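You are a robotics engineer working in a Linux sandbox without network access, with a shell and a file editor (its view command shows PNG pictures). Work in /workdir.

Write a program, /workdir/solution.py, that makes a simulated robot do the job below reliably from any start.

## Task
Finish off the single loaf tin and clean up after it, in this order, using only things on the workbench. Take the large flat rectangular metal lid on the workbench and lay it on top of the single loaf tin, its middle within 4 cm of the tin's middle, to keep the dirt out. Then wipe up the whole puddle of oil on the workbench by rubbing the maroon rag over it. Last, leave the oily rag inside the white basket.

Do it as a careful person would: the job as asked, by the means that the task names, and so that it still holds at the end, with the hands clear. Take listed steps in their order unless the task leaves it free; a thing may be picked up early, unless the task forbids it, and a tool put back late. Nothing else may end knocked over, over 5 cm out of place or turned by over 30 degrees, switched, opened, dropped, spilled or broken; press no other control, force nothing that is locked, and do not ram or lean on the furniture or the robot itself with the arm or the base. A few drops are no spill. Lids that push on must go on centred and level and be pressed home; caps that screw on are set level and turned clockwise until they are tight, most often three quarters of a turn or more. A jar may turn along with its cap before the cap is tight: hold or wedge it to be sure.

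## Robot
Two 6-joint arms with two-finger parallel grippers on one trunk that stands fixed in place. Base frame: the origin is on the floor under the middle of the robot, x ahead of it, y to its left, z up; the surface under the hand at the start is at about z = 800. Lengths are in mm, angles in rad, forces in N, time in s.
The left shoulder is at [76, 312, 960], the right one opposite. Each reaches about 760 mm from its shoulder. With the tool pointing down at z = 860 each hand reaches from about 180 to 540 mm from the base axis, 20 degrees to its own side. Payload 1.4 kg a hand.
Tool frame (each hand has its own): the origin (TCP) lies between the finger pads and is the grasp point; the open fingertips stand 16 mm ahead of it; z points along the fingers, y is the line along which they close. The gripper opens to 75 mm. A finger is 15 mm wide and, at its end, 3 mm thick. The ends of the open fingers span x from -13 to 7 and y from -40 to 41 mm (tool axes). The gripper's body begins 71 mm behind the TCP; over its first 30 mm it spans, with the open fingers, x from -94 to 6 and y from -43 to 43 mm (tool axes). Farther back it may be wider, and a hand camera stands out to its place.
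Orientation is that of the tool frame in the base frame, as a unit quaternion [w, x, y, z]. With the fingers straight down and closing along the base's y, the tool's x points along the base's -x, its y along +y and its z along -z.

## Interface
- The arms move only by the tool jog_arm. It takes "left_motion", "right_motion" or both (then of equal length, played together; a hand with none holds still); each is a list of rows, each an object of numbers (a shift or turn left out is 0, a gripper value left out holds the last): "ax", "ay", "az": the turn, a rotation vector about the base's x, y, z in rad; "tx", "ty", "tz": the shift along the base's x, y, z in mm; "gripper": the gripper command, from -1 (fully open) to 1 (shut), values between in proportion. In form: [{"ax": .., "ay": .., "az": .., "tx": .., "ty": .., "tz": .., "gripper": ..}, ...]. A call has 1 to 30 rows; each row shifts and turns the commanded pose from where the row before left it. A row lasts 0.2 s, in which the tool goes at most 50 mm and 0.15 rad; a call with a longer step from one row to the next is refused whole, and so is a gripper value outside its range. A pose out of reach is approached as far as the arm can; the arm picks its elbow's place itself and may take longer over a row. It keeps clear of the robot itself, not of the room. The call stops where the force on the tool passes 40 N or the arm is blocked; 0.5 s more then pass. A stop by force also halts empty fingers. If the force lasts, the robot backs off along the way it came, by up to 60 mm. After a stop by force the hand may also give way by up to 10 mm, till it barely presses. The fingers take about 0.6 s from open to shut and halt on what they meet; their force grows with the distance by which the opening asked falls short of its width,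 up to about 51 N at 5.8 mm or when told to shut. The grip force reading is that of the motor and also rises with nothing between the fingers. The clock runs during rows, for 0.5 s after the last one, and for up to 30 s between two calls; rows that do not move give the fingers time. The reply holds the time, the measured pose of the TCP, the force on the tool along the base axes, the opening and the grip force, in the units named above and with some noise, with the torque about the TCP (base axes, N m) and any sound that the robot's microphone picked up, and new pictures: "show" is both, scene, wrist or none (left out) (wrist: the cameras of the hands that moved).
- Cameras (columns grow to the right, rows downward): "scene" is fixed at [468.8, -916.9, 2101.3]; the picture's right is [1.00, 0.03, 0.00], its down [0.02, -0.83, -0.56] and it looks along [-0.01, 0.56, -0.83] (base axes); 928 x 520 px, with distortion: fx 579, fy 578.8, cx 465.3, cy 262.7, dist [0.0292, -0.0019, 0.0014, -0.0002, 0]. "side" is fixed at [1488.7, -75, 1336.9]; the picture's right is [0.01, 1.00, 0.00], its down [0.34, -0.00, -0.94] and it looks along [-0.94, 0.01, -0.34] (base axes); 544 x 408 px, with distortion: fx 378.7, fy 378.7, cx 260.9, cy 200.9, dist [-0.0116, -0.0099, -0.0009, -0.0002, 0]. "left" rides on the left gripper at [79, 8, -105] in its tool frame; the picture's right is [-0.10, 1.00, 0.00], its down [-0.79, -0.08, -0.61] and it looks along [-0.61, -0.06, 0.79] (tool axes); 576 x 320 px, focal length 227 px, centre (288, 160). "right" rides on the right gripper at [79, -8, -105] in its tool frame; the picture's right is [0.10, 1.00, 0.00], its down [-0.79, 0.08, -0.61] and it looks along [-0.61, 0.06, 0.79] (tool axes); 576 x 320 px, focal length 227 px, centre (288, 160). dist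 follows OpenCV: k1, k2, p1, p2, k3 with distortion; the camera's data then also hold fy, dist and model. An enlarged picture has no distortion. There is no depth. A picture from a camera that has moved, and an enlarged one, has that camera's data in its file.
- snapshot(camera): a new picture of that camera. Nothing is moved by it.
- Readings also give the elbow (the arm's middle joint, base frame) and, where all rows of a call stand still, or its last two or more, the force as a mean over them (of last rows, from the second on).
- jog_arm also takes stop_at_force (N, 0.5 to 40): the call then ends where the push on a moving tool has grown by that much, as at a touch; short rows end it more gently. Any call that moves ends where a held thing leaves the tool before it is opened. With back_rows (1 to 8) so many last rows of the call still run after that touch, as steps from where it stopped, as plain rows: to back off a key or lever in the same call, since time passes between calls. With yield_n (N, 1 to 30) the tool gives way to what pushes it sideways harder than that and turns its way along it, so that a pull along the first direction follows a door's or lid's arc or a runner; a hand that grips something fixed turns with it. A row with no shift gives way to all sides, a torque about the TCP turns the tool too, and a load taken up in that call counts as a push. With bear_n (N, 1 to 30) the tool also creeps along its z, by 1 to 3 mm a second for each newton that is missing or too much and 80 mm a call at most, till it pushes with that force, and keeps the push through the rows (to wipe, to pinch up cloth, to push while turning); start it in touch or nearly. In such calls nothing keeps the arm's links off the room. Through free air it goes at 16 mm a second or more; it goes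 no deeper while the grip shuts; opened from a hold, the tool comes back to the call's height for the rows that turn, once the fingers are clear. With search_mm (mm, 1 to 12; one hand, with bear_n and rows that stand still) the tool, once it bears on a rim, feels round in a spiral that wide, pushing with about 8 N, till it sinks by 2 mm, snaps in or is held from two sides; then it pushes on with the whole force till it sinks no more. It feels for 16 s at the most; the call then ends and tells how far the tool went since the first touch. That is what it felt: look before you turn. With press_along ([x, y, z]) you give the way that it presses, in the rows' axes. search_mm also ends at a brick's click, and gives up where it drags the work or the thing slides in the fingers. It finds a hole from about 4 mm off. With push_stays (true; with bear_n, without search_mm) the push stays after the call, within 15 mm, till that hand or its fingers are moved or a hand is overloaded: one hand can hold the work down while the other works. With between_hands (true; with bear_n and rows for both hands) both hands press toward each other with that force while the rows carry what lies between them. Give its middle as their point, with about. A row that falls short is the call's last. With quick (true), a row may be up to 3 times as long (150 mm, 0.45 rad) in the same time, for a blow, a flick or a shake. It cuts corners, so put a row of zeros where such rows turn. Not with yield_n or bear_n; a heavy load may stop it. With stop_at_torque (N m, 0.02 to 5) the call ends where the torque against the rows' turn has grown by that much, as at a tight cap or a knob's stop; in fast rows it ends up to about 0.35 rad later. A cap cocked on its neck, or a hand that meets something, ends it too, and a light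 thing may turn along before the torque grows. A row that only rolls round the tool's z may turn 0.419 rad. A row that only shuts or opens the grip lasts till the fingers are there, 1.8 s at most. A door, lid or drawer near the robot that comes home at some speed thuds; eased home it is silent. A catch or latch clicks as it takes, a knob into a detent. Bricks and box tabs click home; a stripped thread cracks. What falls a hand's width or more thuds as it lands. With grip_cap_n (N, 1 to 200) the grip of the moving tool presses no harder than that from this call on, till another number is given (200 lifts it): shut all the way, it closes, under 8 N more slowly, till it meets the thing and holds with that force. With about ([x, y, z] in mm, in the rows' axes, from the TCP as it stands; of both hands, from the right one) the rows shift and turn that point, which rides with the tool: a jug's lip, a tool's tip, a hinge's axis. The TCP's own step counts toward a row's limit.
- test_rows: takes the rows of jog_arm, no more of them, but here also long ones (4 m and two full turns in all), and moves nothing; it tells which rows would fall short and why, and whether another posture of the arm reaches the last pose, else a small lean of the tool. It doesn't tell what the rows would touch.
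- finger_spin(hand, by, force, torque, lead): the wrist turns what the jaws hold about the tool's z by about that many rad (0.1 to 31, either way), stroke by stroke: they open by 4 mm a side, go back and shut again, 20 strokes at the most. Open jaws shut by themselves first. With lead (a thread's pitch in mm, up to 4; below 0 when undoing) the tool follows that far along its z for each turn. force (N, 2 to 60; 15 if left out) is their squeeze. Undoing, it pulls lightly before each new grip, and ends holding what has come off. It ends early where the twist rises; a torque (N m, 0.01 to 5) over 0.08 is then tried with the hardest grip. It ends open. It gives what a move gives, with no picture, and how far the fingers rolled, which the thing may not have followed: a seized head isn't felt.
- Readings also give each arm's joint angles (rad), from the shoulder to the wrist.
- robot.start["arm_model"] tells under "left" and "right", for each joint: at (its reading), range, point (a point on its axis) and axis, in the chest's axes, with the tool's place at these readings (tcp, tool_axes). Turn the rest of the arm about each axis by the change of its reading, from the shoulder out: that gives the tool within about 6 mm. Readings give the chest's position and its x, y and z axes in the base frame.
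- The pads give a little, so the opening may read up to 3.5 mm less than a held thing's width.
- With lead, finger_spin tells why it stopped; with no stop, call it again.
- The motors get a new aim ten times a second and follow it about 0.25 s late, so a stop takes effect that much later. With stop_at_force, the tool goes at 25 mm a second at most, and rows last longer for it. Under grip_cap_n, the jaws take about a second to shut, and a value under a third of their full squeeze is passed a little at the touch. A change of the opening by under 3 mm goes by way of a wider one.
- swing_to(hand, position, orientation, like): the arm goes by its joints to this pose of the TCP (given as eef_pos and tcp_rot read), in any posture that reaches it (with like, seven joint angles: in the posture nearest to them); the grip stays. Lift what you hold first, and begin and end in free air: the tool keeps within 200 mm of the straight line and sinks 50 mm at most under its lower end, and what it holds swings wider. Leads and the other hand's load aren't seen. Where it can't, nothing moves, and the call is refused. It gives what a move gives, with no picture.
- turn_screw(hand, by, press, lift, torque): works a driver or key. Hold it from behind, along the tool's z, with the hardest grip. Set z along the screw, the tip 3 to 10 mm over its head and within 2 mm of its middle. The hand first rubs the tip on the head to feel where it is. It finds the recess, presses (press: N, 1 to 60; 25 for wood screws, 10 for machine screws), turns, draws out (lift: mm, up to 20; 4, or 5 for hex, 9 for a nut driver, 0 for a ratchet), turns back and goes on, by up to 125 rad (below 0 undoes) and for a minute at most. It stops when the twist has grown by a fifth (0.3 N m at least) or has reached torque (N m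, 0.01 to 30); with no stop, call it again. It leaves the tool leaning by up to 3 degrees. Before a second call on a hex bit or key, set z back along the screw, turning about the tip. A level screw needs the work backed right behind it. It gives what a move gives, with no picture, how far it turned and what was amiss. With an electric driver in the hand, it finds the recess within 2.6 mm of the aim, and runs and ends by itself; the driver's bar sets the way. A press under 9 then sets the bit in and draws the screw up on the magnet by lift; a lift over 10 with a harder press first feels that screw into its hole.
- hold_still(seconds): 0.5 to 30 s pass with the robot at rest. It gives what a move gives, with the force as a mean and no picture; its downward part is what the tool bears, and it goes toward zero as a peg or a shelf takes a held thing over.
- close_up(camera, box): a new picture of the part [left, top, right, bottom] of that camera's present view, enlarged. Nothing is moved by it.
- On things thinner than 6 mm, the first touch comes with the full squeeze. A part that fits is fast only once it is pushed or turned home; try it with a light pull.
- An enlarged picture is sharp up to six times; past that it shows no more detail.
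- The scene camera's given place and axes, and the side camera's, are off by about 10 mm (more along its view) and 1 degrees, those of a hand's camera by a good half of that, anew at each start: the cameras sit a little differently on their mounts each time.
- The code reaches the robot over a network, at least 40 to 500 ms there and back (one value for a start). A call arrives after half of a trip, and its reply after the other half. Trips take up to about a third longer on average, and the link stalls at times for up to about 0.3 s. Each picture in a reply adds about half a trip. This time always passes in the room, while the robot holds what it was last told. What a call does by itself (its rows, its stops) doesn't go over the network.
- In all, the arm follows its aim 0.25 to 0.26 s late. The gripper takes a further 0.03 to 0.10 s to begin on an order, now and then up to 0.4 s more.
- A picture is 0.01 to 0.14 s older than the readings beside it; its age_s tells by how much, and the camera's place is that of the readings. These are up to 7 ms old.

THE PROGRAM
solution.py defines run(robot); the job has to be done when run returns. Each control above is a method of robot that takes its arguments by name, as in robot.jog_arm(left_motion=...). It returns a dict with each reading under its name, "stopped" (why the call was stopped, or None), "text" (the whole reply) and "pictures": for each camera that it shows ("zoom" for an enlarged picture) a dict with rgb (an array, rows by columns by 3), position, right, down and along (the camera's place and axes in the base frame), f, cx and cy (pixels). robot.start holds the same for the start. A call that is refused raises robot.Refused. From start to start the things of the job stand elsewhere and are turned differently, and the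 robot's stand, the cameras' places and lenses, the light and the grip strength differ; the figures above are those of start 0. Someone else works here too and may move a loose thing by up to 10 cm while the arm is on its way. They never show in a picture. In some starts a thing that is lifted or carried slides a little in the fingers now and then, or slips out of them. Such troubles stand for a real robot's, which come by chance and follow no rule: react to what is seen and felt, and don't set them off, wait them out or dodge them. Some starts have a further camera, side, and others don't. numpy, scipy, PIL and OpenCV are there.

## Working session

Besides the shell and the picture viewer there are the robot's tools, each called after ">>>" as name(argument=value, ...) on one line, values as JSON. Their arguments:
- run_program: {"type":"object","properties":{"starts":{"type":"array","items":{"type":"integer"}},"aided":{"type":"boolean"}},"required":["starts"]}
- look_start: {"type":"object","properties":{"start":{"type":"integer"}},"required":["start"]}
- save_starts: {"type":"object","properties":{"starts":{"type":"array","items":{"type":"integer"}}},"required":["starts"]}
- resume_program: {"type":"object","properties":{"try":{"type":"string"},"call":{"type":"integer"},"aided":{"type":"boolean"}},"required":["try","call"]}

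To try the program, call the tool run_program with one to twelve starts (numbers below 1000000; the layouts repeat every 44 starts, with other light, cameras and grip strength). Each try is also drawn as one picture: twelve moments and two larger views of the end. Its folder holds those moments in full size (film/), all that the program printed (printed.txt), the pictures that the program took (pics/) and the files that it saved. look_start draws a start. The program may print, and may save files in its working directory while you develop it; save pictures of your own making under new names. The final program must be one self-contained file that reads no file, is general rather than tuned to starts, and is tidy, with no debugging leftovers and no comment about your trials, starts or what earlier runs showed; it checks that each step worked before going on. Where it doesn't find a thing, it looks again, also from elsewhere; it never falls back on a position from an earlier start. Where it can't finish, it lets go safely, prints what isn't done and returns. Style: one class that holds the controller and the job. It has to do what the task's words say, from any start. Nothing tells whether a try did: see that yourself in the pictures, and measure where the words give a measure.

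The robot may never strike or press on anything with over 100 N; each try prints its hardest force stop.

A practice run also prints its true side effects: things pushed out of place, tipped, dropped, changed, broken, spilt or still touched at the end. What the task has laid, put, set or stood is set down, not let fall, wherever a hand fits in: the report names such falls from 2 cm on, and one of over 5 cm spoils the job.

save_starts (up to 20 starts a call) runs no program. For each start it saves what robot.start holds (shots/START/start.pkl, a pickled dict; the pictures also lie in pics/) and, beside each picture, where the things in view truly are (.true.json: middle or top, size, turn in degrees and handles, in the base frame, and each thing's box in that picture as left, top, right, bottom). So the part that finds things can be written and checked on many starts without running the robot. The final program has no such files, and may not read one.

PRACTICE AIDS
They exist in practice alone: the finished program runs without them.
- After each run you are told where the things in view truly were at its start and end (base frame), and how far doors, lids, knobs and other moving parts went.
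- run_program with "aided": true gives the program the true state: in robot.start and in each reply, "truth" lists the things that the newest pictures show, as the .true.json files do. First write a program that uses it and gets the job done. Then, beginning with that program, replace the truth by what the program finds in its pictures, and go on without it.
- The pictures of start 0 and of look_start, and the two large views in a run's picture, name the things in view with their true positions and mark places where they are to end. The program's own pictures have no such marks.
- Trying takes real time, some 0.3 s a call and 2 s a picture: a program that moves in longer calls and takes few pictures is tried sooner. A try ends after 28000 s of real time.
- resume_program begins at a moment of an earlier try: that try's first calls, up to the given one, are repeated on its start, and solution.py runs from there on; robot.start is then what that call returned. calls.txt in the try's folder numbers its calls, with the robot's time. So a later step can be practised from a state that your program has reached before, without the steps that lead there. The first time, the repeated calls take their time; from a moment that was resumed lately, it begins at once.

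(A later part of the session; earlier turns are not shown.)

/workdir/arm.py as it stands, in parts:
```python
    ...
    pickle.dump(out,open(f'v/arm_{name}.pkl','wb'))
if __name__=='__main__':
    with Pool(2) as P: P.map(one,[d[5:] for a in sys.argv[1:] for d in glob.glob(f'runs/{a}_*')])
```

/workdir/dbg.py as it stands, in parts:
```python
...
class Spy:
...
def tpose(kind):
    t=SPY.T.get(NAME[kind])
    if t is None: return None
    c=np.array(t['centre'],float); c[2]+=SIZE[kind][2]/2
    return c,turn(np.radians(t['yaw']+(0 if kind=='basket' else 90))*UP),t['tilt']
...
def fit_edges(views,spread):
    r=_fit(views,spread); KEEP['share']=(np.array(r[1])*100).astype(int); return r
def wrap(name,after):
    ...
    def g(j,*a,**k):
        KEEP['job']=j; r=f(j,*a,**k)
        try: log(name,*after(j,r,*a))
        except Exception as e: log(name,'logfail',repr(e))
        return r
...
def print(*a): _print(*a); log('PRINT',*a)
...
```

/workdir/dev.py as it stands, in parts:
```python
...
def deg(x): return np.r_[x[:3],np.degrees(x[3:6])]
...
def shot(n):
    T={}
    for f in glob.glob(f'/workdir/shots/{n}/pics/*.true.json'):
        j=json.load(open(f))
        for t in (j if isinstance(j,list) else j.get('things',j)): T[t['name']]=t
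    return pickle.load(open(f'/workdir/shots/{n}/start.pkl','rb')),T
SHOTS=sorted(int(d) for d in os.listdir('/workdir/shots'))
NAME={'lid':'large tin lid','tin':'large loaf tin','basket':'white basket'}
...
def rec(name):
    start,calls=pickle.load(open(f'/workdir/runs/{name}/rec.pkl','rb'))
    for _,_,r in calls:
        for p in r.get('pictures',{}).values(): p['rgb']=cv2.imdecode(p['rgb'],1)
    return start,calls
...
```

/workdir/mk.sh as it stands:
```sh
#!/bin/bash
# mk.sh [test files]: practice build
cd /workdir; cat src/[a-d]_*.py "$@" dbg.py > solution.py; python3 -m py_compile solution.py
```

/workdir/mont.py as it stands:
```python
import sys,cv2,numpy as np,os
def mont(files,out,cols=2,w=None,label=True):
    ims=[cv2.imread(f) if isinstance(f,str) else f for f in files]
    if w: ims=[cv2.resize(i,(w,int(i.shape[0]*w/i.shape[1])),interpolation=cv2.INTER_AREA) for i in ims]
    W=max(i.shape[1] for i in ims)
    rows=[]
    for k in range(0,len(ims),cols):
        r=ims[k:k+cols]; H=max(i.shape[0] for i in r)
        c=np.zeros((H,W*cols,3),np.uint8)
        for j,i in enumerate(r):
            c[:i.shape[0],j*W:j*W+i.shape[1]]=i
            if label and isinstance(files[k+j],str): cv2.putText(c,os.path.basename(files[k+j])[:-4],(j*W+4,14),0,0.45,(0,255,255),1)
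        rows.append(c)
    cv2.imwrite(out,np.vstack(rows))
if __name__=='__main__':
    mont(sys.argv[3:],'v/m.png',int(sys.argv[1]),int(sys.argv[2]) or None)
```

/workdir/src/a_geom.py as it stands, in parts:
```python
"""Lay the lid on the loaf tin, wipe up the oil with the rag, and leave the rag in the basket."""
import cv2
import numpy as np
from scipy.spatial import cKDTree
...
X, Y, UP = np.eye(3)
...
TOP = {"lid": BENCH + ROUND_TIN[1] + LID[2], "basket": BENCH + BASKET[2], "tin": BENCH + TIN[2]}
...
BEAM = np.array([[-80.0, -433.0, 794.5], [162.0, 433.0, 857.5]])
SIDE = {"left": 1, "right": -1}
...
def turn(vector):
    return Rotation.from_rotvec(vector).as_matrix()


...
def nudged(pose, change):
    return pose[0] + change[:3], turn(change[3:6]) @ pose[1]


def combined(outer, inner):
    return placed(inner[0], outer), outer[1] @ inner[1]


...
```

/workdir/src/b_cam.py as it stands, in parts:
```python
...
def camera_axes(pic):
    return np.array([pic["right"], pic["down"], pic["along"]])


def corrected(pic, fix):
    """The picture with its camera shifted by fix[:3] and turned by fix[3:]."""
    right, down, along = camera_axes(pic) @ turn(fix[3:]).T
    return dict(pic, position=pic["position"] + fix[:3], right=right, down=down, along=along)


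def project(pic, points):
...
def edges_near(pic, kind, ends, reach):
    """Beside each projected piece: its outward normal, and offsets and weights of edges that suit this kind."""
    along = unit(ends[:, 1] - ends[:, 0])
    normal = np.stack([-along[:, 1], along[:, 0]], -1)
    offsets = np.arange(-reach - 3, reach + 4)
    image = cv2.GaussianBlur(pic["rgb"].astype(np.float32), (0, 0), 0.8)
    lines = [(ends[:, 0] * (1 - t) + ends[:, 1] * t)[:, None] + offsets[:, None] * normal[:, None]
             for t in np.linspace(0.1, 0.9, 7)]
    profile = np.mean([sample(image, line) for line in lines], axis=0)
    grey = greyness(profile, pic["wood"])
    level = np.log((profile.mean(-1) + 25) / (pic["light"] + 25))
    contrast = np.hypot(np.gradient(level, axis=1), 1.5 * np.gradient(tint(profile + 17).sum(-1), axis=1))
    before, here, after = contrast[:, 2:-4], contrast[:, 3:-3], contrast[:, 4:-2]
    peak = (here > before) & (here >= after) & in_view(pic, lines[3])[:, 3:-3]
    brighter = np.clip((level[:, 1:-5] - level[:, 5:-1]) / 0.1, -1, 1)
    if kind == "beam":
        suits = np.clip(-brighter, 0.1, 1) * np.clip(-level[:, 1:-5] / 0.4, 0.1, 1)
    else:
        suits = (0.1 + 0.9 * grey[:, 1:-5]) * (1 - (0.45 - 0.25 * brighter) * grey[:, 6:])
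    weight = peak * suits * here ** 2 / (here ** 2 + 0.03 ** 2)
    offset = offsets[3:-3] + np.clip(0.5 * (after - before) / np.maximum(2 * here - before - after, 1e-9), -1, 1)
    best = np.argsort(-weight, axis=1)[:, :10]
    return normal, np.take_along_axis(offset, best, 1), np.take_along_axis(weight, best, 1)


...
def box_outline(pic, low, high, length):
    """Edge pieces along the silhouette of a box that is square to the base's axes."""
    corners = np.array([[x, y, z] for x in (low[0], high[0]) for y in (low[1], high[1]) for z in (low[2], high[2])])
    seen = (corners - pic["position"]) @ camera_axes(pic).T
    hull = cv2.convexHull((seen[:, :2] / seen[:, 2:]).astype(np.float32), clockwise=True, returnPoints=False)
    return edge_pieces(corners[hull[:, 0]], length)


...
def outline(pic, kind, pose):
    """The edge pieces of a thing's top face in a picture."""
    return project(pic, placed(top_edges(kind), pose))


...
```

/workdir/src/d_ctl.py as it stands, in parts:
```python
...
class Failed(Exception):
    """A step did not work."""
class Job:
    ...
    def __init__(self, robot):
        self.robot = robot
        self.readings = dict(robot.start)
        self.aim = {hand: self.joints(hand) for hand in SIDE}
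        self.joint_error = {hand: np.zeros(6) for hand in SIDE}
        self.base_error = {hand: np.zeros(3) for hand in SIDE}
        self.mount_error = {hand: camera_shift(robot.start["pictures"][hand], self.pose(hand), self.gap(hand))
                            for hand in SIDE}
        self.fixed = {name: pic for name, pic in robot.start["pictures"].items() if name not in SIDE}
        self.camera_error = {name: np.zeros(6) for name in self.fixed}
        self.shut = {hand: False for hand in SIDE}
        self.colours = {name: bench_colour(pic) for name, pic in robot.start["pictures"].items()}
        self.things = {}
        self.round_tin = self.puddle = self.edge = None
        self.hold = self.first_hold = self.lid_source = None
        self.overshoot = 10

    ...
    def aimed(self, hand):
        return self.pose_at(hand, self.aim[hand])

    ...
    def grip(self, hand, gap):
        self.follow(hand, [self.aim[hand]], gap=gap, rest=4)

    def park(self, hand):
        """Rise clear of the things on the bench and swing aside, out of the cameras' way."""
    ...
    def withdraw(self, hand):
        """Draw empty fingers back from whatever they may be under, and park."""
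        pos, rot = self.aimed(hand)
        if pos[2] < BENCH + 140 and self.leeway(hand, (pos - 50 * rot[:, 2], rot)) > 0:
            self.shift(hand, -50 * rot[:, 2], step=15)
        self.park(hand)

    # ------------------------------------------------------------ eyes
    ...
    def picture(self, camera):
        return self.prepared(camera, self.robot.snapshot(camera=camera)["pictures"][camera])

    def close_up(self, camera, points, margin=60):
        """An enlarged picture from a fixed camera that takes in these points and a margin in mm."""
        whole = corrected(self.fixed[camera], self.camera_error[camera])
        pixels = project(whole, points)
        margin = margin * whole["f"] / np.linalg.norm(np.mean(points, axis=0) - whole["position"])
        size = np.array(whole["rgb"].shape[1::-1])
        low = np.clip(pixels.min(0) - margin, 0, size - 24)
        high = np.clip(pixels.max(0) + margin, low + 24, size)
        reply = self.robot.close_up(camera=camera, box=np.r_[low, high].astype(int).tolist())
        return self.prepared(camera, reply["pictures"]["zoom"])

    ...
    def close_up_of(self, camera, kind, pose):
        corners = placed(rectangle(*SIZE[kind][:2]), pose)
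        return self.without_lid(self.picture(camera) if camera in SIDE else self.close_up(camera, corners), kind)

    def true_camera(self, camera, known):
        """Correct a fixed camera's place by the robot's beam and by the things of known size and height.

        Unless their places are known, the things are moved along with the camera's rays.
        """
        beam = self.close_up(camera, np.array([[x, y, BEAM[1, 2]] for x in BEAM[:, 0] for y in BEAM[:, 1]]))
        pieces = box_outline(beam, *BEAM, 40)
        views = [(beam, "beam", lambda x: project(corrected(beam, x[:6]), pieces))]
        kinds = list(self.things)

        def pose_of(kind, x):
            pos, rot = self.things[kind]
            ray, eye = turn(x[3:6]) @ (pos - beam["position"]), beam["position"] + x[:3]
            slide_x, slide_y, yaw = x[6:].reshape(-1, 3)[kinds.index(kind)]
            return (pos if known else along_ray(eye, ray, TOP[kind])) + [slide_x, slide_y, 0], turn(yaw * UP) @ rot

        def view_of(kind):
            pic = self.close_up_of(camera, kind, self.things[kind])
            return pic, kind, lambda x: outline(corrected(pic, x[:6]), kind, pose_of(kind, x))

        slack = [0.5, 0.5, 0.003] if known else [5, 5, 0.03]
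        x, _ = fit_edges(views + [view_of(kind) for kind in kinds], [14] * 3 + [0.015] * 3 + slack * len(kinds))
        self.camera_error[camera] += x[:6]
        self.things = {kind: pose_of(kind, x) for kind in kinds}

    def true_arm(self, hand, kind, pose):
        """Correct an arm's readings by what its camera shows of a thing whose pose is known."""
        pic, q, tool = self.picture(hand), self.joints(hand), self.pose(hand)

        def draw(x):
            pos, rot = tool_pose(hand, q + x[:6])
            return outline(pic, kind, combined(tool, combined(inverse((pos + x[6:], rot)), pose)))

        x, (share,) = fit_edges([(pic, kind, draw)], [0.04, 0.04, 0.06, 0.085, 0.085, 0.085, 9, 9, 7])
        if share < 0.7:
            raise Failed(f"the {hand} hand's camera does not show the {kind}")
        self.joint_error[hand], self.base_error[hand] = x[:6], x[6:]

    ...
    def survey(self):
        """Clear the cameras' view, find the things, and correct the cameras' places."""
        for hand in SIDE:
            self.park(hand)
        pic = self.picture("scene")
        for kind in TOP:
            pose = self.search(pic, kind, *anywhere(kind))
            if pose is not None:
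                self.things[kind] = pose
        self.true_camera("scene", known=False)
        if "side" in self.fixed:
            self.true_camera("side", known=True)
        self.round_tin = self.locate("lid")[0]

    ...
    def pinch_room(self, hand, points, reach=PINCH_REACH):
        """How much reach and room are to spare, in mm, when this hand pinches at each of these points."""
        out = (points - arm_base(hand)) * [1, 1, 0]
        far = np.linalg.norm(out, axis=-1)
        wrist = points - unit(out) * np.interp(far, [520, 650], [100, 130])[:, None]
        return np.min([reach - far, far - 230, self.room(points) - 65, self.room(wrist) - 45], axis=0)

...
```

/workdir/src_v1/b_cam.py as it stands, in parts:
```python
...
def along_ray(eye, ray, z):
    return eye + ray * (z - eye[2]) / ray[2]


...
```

```bash
cd /workdir && nproc && cat > sv.py <<'E'
# survey regression over recorded runs
import sys,os
os.environ['OMP_NUM_THREADS']='1'; os.environ['OPENBLAS_NUM_THREADS']='1'
from dev import *
import dev
cv2.setNumThreads(1)
from multiprocessing import Pool
NOSIDE='noside' in sys.argv
def load(name):
    f=f'/workdir/v/sv_{name}.pkl'
    if not os.path.exists(f):
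        s,C=pickle.load(open(f'/workdir/runs/{name}/rec.pkl','rb'))
        k=[i for i,c in enumerate(C) if c[0]=='close_up' and c[1]['camera']=='side'][0]
        pickle.dump((s,C[:k+4],k),open(f,'wb'))
    s,C,k=pickle.load(open(f,'rb'))
    for _,_,r in C:
        for p in r.get('pictures',{}).values(): p['rgb']=cv2.imdecode(p['rgb'],1)
    return s,C,k
def one(name):
    s,C,k=load(name)
    if NOSIDE: s['pictures'].pop('side')
    class R:
        start=s; Refused=RuntimeError
        def snapshot(_,camera): return C[4][2]
        def close_up(_,camera,box):
            return min((c for c in C if c[0]=='close_up' and c[1]['camera']==camera),key=lambda c:abs(np.subtract(c[1]['box'],box)).sum())[2]
    j=Job(R())
    for c in C[:4]: j.readings.update(c[2])
    j.park=lambda h:None
    j.locate=lambda k:j.things[k]
    S=[]
    f=dev.fit_edges
    def fe(v,sp):
        r=f(v,sp)
        if any(x[1]=='beam' for x in v): S.extend(int(100*x) for x in r[1])
        return r
    dev.fit_edges=fe
    import time; t=time.time()
    j.survey(); dev.fit_edges=f
    T={t['name']:t for r in [s]+[c[2] for c in C] for t in r.get('truth',[])}
    e=np.array([(j.things[k][0]-T[NAME[k]]['centre'])[:2] for k in ('lid','tin','basket')]) if T else np.zeros((3,2))
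    return name,e,S,[deg(v) for v in j.camera_error.values()],time.time()-t
if __name__=='__main__':
    names={}
    for d in sorted(os.listdir('runs')):
        if d>='014' and os.path.exists(f'runs/{d}/rec.pkl') and d.split('start')[1].isdigit(): names.setdefault(d.split('start')[1],d)
    R=Pool(os.cpu_count()).map(one,list(names.values()))
    R.sort(key=lambda r:-abs(r[1]).max())
    for r in R[:int(sys.argv[1])]: print(r[0],r[1].ravel(),r[2],*r[3])
    E=np.array([r[1] for r in R]); print(len(R),'rms',np.sqrt((E**2).mean(0)).ravel(),'median abs',np.median(abs(E),0).ravel(),'time',np.mean([r[4] for r in R]))
    print('max cam err',abs(np.array([np.concatenate(r[3]) for r in R])).max(0))
E
time python3 sv.py 6
```

```text
2
020_start114689 [-66.8  -0.8 -67.2  -0.4 -67.1  -0.5] [69, 100, 100, 100, 80, 14, 36, 60] [-71.5   3.   -2.7   0.4  -0.6   1. ] [-0.8 -3.6  0.2  0.6  0.  -0.1]
020_start8902 [10.6 -9.1  3.  -6.7 -4.1  3.8] [86, 100, 100, 100, 74, 97, 74, 86] [15.6 -9.   0.8 -0.1 -0.6 -0.6] [ 25.2 -36.1  -1.4   0.6   0.   -1.4]
020_start259996 [0.2 0.  1.3 1.2 9.8 9.9] [76, 100, 57, 100, 60, 97, 78, 73] [5.6 5.9 6.5 0.4 0.9 0.2] [ 4.2  1.4  6.3  0.1 -0.4  0.2]
016_start10 [ 0.8 -3.7  1.3 -2.7 -1.2 -2.9] [96, 100, 100, 100, 77, 91, 100, 100] [-17.5   4.3  12.7   0.2  -0.3  -0.8] [ 1.4 -9.6 -0.1 -0.3 -0.4 -0. ]
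016_start5 [-1.2 -2.8 -2.6  0.5 -2.6 -0.2] [60, 100, 100, 90, 61, 76, 100, 76] [-2.1  9.7  0.7 -0.8 -0.5 -0.3] [-4.1 -0.9 -2.9 -0.1 -0.1 -0.2]
017_start21 [ 0.7 -2.4 -0.3 -2.  -0.6 -2.8] [90, 100, 100, 100, 68, 97, 100, 86] [ -8.8 -22.9  -3.7   0.8   0.3   0.4] [-5.6 -8.4 -1.6 -0.6 -0.5 -0.6]
34 rms [11.6  1.9 11.6  1.5 11.7  2. ] median abs [0.4 0.5 0.8 0.5 0.7 0.5] time 1.3876124269822065
max cam err [71.5 22.9 18.2  1.6  1.3  1.  25.2 36.1  9.3  0.7  0.8  1.4]
real	0m28.621s
user	0m50.077s
sys	0m1.435s
```

```bash
cd /workdir && cat > t8.py <<'E'
from sv import *
ims=[]
for name in ['020_start8902','016_start5','020_start259996','016_start10']:
    s,C,k=load(name)
    for i in (k-4,k):
        b=C[i][2]['pictures']['zoom']
        im=draw(b,[project(b,box_outline(b,*BEAM,40))]); im=np.uint8(255*(im/255)**0.7)
        ims.append(cv2.resize(im,None,fx=400/im.shape[0],fy=400/im.shape[0]))
mont(ims,'v/m.png',2)
E
python3 t8.py
```

```text
(no output)
```

View /workdir/v/m.png

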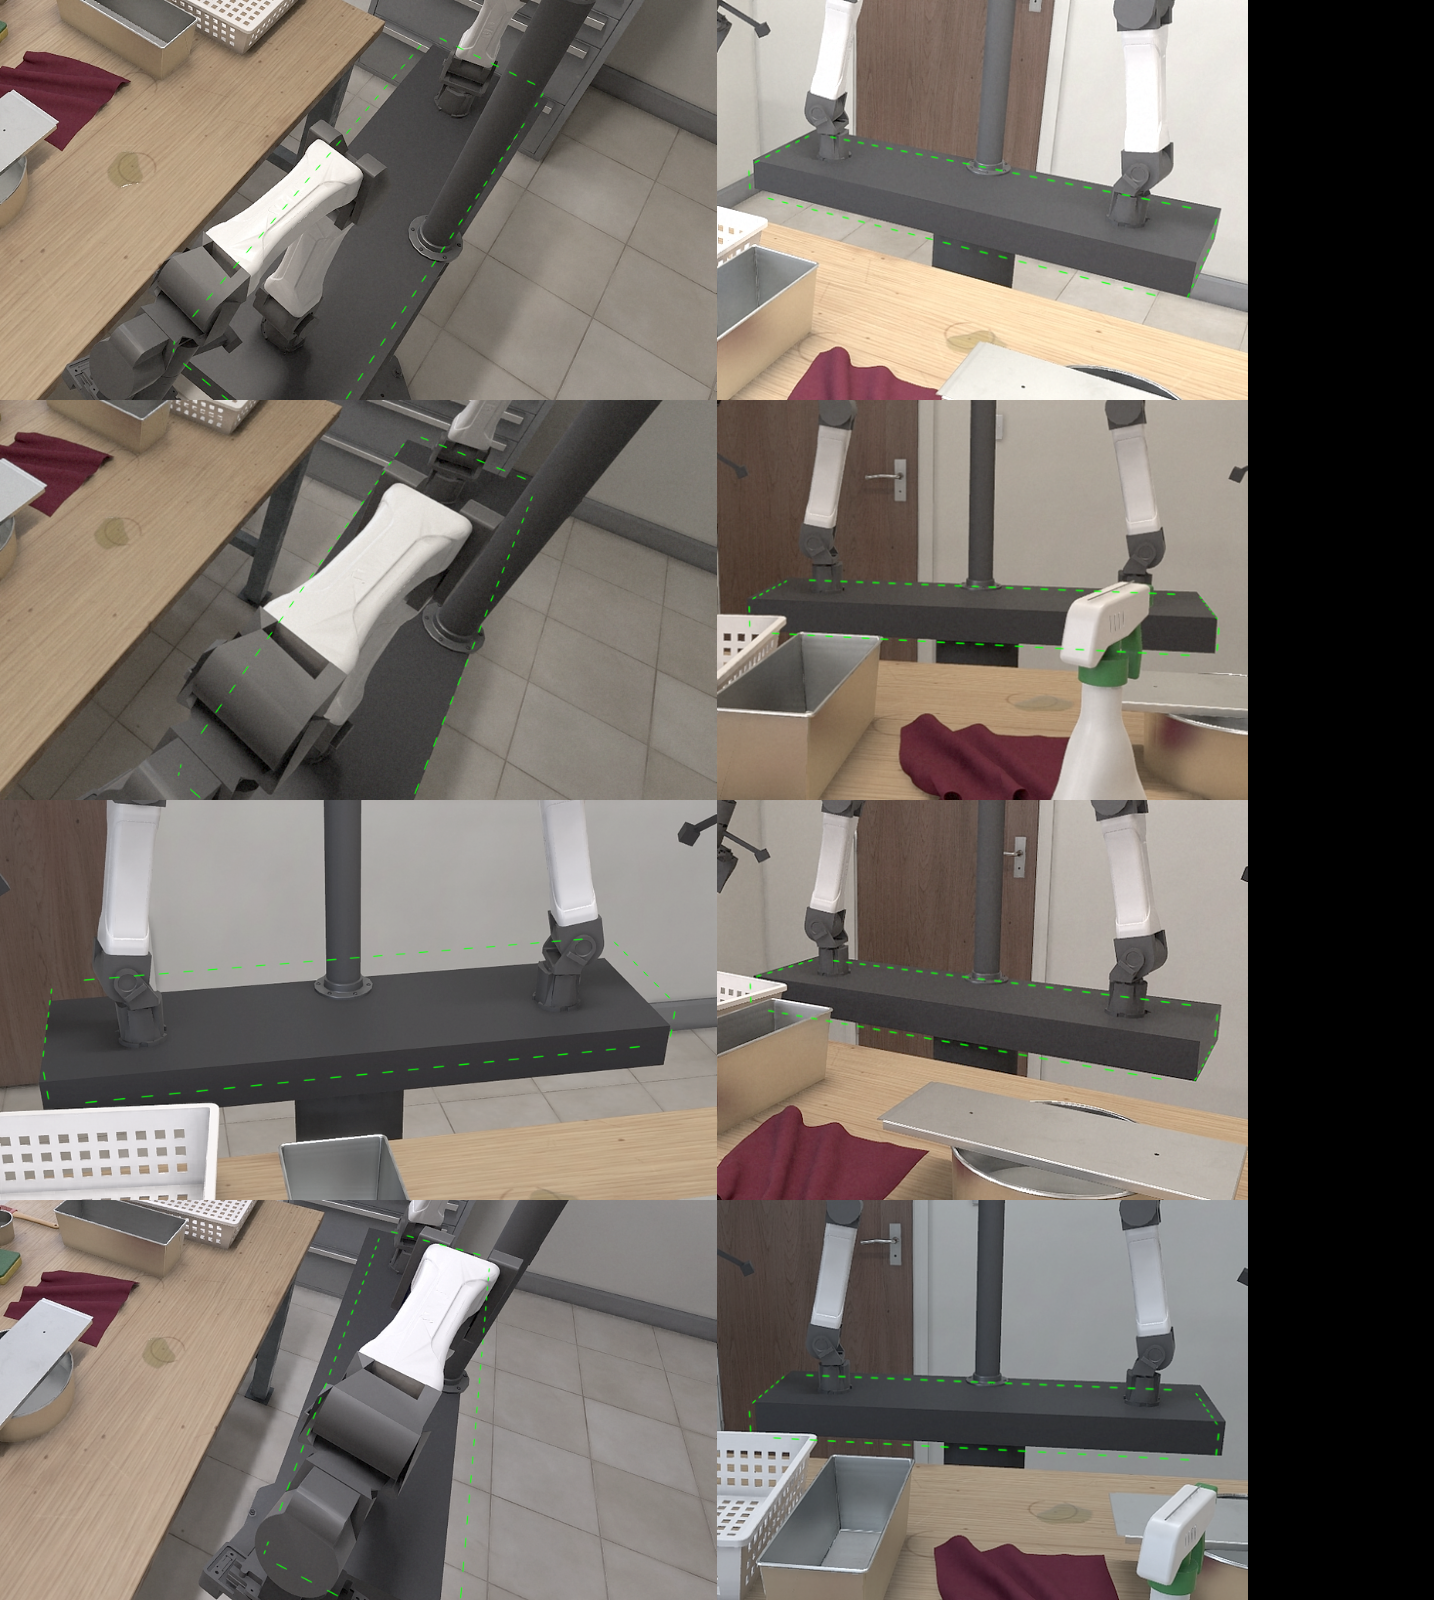

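```bash
cd /workdir && cp -r src src_v2 && python3 - <<'E'
import re
p='src/d_ctl.py'; s=open(p).read()
a=s.index('    def true_camera('); b=s.index('    def true_arm(')
s=s[:a]+'''    def true_cameras(self):
        """Correct the fixed cameras' places by the robot's beam and by the things of known size and height.

        The things were found by the scene camera, so they are moved along with its rays.
        """
        cameras, kinds, eye = list(self.fixed), list(self.things), self.fixed["scene"]["position"]

        def fix_of(camera, x):
            shift, spin = x[:6 * len(cameras)].reshape(-1, 2, 3)[cameras.index(camera)]
            return np.r_[shift @ camera_axes(self.fixed[camera]), spin]

        def pose_of(kind, x):
            (pos, rot), fix = self.things[kind], fix_of("scene", x)
            slide_x, slide_y, yaw = x[6 * len(cameras):].reshape(-1, 3)[kinds.index(kind)]
            pos = along_ray(eye + fix[:3], turn(fix[3:]) @ (pos - eye), TOP[kind])
            return pos + [slide_x, slide_y, 0], turn(yaw * UP) @ rot

        def view_of(camera, kind):
            if kind == "beam":
                pic = self.close_up(camera, np.array([[x, y, BEAM[1, 2]] for x in BEAM[:, 0] for y in BEAM[:, 1]]))
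                pieces = box_outline(pic, *BEAM, 40)
                return pic, kind, lambda x: project(corrected(pic, fix_of(camera, x)), pieces)
            pic = self.close_up_of(camera, kind, self.things[kind])
            return pic, kind, lambda x: outline(corrected(pic, fix_of(camera, x)), kind, pose_of(kind, x))

        views = [view_of(camera, kind) for camera in cameras for kind in ["beam", *kinds]]
        x, _ = fit_edges(views, [8, 8, 13, 0.012, 0.012, 0.012] * len(cameras) + [5, 5, 0.03] * len(kinds))
        self.camera_error = {camera: fix_of(camera, x) for camera in cameras}
        self.things = {kind: pose_of(kind, x) for kind in kinds}

'''+s[b:]
s=s.replace('''        self.true_camera("scene", known=False)
        if "side" in self.fixed:
            self.true_camera("side", known=True)
''','''        self.true_cameras()
''')
s=s.replace('''        for hand in SIDE:
            self.park(hand)
        pic = self.picture("scene")
''','''        self.things, self.camera_error = {}, {camera: np.zeros(6) for camera in self.fixed}
        for hand in SIDE:
            self.park(hand)
        pic = self.picture("scene")
''')
s=s.replace('''        self.camera_error = {name: np.zeros(6) for name in self.fixed}
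''','')
s=s.replace('''        self.things = {}
        self.round_tin''','''        self.things, self.camera_error = {}, {}
        self.round_tin''')
open(p,'w').write(s)
p='dbg.py'; s=open(p).read()
s=re.sub(r"wrap\('true_camera',.*\n","wrap('true_cameras',lambda j,r:(*[deg(v) for v in j.camera_error.values()],KEEP['share'],*[f'{k} {(j.things[k][0]-tpose(k)[0])[:2]}' for k in j.things if tpose(k)]))\n",s)
open(p,'w').write(s)
E
python3 sv.py 5; python3 sv.py 5 noside
sed -i 's/suits = np.clip(-brighter, 0.1, 1) \* np.clip(-level\[:, 1:-5\] \/ 0.4, 0.1, 1)/suits = (0.75 - 0.25 * brighter) * np.clip(-level[:, 1:-5] \/ 0.4, 0.1, 1) * (0.1 + 0.9 * grey[:, 1:-5])/' src/b_cam.py; grep -n "suits =" src/b_cam.py
python3 sv.py 5; python3 sv.py 5 noside
```

```text
020_start259996 [  0.7  -0.5   1.6   0.4   8.1 -10.1] [78, 100, 57, 100, 60, 100, 76, 73] [5.8 5.3 5.6 0.4 0.9 0.1] [ 5.2  0.1  6.4  0.1 -0.4  0.2]
016_start5 [-1.4 -1.9 -0.5  0.9 -2.1  0.6] [60, 100, 100, 90, 61, 73, 100, 86] [-5.   9.2 -0.  -0.7 -0.6 -0.2] [-4.2  0.1 -2.5 -0.1 -0.2 -0.2]
017_start32 [-0.5 -1.   0.2 -0.4 -2.  -0.6] [70, 100, 100, 100, 58, 88, 100, 90] [10.6 10.3 17.8  0.2 -0.1  0.5] [-3.5  2.4  0.  -0.5 -0.5 -0.2]
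016_start8 [ 1.  -1.7  0.9 -1.1 -0.7 -1.8] [79, 94, 100, 96, 88, 94, 100, 100] [-15.1  -2.1  -6.8   0.7   0.8  -0.2] [-5.9 -1.3  4.2 -0.1  0.1 -0.3]
017_start27 [ 0.5 -1.7  1.3 -1.3 -0.3 -1.4] [90, 100, 100, 100, 89, 97, 100, 100] [15.5 -2.4 14.2  0.2 -0.4 -0.2] [-0.9  5.3  0.6 -0.2 -0.4  0.1]
34 rms [0.7 0.8 0.8 0.7 1.7 1.9] median abs [0.4 0.5 0.6 0.6 0.7 0.6] time 1.520349755006678
max cam err [17.8 21.1 17.8  1.6  1.3  1.1 13.  10.1  9.7  0.7  0.8  0.7]
020_start8902 [10.9 -8.5  1.9 -5.9 -4.5  3.4] [86, 100, 100, 100] [15.2 -8.9  0.  -0.1 -0.6 -0.6]
020_start259996 [ 0.2 -0.4  1.2  0.   9.9  9.4] [78, 100, 50, 100] [5.1 4.1 6.  0.4 0.9 0.1]
016_start5 [-1.2 -3.  -3.  -0.2 -2.5 -0.8] [64, 100, 100, 90] [-2.2  9.2  0.7 -0.8 -0.5 -0.3]
017_start21 [ 0.4 -1.9 -0.3 -1.7 -0.3 -2.9] [90, 100, 100, 100] [ -9.  -22.2  -4.1   0.8   0.3   0.4]
016_start10 [ 0.9 -2.7  1.2 -1.7 -0.7 -2.2] [96, 100, 100, 96] [-17.1   6.2  12.7   0.1  -0.2  -0.8]
34 rms [2.  1.8 0.9 1.3 2.  2. ] median abs [0.4 0.6 0.6 0.6 0.5 0.8] time 1.1810357570648193
max cam err [17.1 22.2 18.1  1.6  1.3  1. ]
83:        suits = (0.75 - 0.25 * brighter) * np.clip(-level[:, 1:-5] / 0.4, 0.1, 1) * (0.1 + 0.9 * grey[:, 1:-5])
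85:        suits = (0.1 + 0.9 * grey[:, 1:-5]) * (1 - (0.45 - 0.25 * brighter) * grey[:, 6:])
020_start259996 [  0.5  -0.4   1.5   0.4   8.  -10.1] [80, 100, 57, 100, 86, 100, 76, 73] [5.6 5.3 5.7 0.4 0.9 0.1] [ 5.1  0.2  6.4  0.1 -0.4  0.2]
016_start5 [-1.4 -2.  -0.4  0.8 -1.9  0.5] [60, 100, 100, 90, 88, 73, 100, 86] [-5.1  9.  -0.  -0.7 -0.6 -0.2] [-4.1  0.3 -2.7 -0.1 -0.2 -0.2]
017_start32 [-0.5 -1.   0.2 -0.4 -2.  -0.6] [78, 100, 100, 100, 66, 85, 100, 90] [10.5 10.4 17.8  0.2 -0.1  0.6] [-3.6  2.3  0.  -0.5 -0.5 -0.2]
016_start8 [ 0.9 -1.6  0.9 -1.  -0.7 -1.7] [95, 94, 100, 96, 100, 94, 100, 100] [-15.3  -2.1  -6.8   0.7   0.8  -0.2] [-6.  -1.1  4.1 -0.1  0.1 -0.2]
020_start8902 [-1.2 -1.4 -0.7  0.1 -1.7 -0.1] [90, 100, 100, 100, 96, 100, 74, 90] [ 5.8  1.1 -7.6 -0.8 -0.4  0. ] [ 7.4 -6.8  1.2  0.3 -0.3 -0. ]
34 rms [0.6 0.9 0.8 0.7 1.6 1.9] median abs [0.4 0.6 0.6 0.6 0.7 0.6] time 1.5121710370568668
max cam err [17.8 21.1 17.8  1.6  1.3  1.1 12.9 10.2  9.6  0.7  0.8  0.7]
020_start259996 [ 0.2 -0.2  1.2  0.2  9.8  9.6] [78, 100, 56, 100] [5.3 4.6 6.1 0.4 0.9 0.1]
016_start5 [-1.4 -3.  -3.  -0.  -2.3 -0.7] [64, 100, 100, 90] [-2.7  9.   0.4 -0.8 -0.5 -0.3]
017_start21 [ 0.5 -1.8 -0.1 -1.8 -0.2 -2.9] [94, 100, 100, 100] [ -8.8 -22.2  -4.1   0.8   0.3   0.4]
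016_start10 [ 0.8 -2.8  1.2 -1.8 -0.7 -2.2] [96, 100, 100, 96] [-17.1   6.1  12.7   0.1  -0.2  -0.8]
017_start11 [ 0.6 -1.5  0.7 -1.7 -0.7 -2. ] [92, 100, 100, 100] [ 2.8  3.1 10.   0.2  0.4  0.1]
34 rms [0.6 1.1 0.8 0.8 1.8 2. ] median abs [0.4 0.6 0.5 0.5 0.5 0.7] time 1.2510860527262968
max cam err [17.1 22.2 18.1  1.6  1.3  1. ]
```

```bash
cd /workdir && python3 - <<'E'
p='src/d_ctl.py'; s=open(p).read()
s=s.replace('''            self.shift(hand, -50 * rot[:, 2], step=15)
        self.park(hand)
''','''            with suppress(Failed):
                self.shift(hand, -50 * rot[:, 2], step=15)
        self.park(hand)
''')
open(p,'w').write(s)
p='src/a_geom.py'; s=open(p).read()
s=s.replace('import cv2\n','from contextlib import suppress\n\nimport cv2\n')
open(p,'w').write(s)
E
cat > lay.py <<'E'
from dev import *
for n in SHOTS:
    if n>43: continue
    s,T=shot(n); g=lambda k:T[NAME[k]]['centre'][:2]
    print(n,g('lid'),g('tin'),g('basket'),np.round(s['pictures']['scene']['position']))
E
python3 lay.py
```

```text
0 [650.0, 366.0] [597.0, -101.0] [475.0, -409.0] [ 469. -917. 2101.]
1 [700.0, 366.0] [676.0, -99.0] [573.0, -393.0] [1189. -612. 1580.]
2 [550.0, 366.0] [547.0, -120.0] [480.0, -397.0] [ 271. -721. 1808.]
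3 [650.0, 416.0] [641.0, -85.0] [608.0, -356.0] [-115.  541. 1720.]
4 [650.0, 366.0] [527.0, -120.0] [573.0, -408.0] [1136. -423. 1771.]
5 [700.0, 366.0] [766.0, -120.0] [661.0, -405.0] [  60.  693. 1616.]
6 [550.0, 366.0] [620.0, -120.0] [517.0, -411.0] [  94.  533. 1864.]
7 [650.0, 366.0] [627.0, -120.0] [547.0, -375.0] [ 140. -776. 1611.]
8 [700.0, 366.0] [772.0, -120.0] [701.0, -406.0] [ 532.  711. 1797.]
9 [700.0, 366.0] [695.0, -105.0] [603.0, -408.0] [ 217. -838. 1612.]
10 [650.0, 366.0] [713.0, -120.0] [634.0, -390.0] [ 158.  791. 1596.]
11 [650.0, 366.0] [685.0, -107.0] [497.0, -388.0] [1191.  374. 1697.]
12 [700.0, 316.0] [560.0, -170.0] [480.0, -425.0] [ 157.  491. 1798.]
13 [650.0, 316.0] [664.0, -153.0] [659.0, -445.0] [ 963.  766. 1571.]
14 [650.0, 416.0] [709.0, -70.0] [627.0, -348.0] [1378.  217. 1648.]
16 [550.0, 366.0] [546.0, -120.0] [544.0, -387.0] [1187.  213. 1739.]
17 [600.0, 366.0] [624.0, -120.0] [615.0, -389.0] [1376.   19. 1647.]
18 [650.0, 366.0] [745.0, -120.0] [631.0, -406.0] [1503.   -2. 1537.]
20 [600.0, 366.0] [562.0, -120.0] [503.0, -386.0] [1256.  -14. 1696.]
21 [650.0, 366.0] [492.0, -120.0] [528.0, -394.0] [ 941.  598. 1744.]
22 [550.0, 366.0] [556.0, -120.0] [501.0, -395.0] [1168. -172. 1768.]
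23 [650.0, 366.0] [672.0, -120.0] [658.0, -414.0] [1178.   76. 1910.]
24 [650.0, 366.0] [657.0, -120.0] [495.0, -408.0] [1264.  457. 1572.]
25 [600.0, 366.0] [635.0, -109.0] [523.0, -398.0] [1273. -138. 1723.]
26 [650.0, 416.0] [625.0, -63.0] [579.0, -367.0] [ 158.  637. 1813.]
27 [650.0, 316.0] [693.0, -160.0] [659.0, -440.0] [1273.  352. 1676.]
28 [600.0, 316.0] [462.0, -170.0] [474.0, -426.0] [1238. -452. 1540.]
29 [650.0, 366.0] [682.0, -145.0] [649.0, -404.0] [1793. -109. 1692.]
30 [700.0, 366.0] [582.0, -120.0] [494.0, -365.0] [ 312. -566. 1836.]
31 [650.0, 166.0] [489.0, -320.0] [409.0, -575.0] [ 440. -869. 1789.]
32 [650.0, 416.0] [491.0, -70.0] [486.0, -347.0] [1376.  162. 1526.]
```

```bash
cd /workdir && cat > fault_base.py <<'E'


# ======== injected faults (practice only)
TINS={(597,-101):0,(676,-99):1,(547,-120):2,(641,-85):3,(527,-120):4,(766,-120):5,(620,-120):6,(627,-120):7,(772,-120):8,(695,-105):9,(713,-120):10,(685,-107):11,(560,-170):12,(664,-153):13,(709,-70):14,(546,-120):16,(624,-120):17,(745,-120):18,(562,-120):20,(492,-120):21,(556,-120):22,(672,-120):23,(657,-120):24,(635,-109):25,(625,-63):26,(693,-160):27,(462,-170):28,(682,-145):29,(582,-120):30,(489,-320):31,(491,-70):32}
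FAULT=set()
def once(name):
    if name in FAULT:
        FAULT.discard(name); print('INJECT',name); return True
_init=Job.__init__
def init(j,robot):
    global PINCH_REACH
    t=[t for t in robot.start['truth'] if t['name']=='large loaf tin']
    if t:
        FAULT.update(PLAN.get(TINS[min(TINS,key=lambda k:np.linalg.norm(np.subtract(k,t[0]['centre'][:2])))],'').split())
    if once('noside'): robot.start['pictures'].pop('side')
    if once('drawin'):
        PINCH_REACH=560.0; Job.pinch_room.__defaults__=(560.0,); Job._rp.__defaults__=(560.0,)
    _init(j,robot)
Job.__init__=init
Job._rp=Job.rag_pinch
_carry_rag=Job.carry_rag
def carry_rag(j,hand,point,height):
    for name,h,f in (('drop1',250,0.3),('drop2',270,0.7),('drop3',440,0.45),('drop4',440,0.65)):
        if height==h and once(name):
            here=j.aimed(hand)[0]
            _carry_rag(j,hand,here+(point-here)*f,height); j.grip(hand,40); j.grip(hand,0)
    _carry_rag(j,hand,point,height)
Job.carry_rag=carry_rag
_lay=Job.lay_lid
def lay_lid(j,tin):
    if once('short'): tin=combined(tin,(np.array([-50.,0,8]),np.eye(3)))
    if once('aside'): tin=combined(tin,(np.array([0.,36,8]),np.eye(3)))
    if once('skew'): tin=combined(tin,(np.array([-10.,0,8]),turn(0.25*UP)))
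    if once('giveup'):
        def no(j): raise Failed('injected')
        Job.bring_lid=no; raise Failed('injected')
    _lay(j,tin)
Job.lay_lid=lay_lid
_take=Job.take_lid
def take_lid(j,lid,tin):
    if once('lidmoved'): j.things['lid']=lid=nudged(lid,np.array([-40,30,0,0,0,0.15]))
    _take(j,lid,tin)
    if once('tinmoved'): j.things['tin']=nudged(tin,np.array([-50,60,0,0,0,0.2]))
    if once('tinslid'): j.things['tin']=nudged(tin,np.array([-45,0,0,0,0,0]))
Job.take_lid=take_lid
_carry_lid=Job.carry_lid
def carry_lid(j,goal,share=1.0):
    _carry_lid(j,goal,share)
    if once('liddrop'): j.grip('left',60); j.grip('left',0)
Job.carry_lid=carry_lid
_rub=Job.rub
def rub(j,hand,oil):
    if 'norub' in FAULT: raise Failed('injected')
    _rub(j,hand,oil)
Job.rub=rub
E
cat > plan.py <<'E'
PLAN={3:'noside drop1',4:'noside drop2',6:'noside drop3',9:'drawin tinmoved',11:'short drop4',16:'aside norub',18:'lidmoved tinslid drop3',21:'giveup',22:'liddrop',24:'noside skew'}
E
./mk.sh fault_base.py plan.py; python3 -c "print([n+44*k for n,k in zip([3,4,6,9,11,16,18,21,22,24],range(11,99))])"
```

```text
[487, 532, 578, 625, 671, 720, 766, 813, 858, 904]
```

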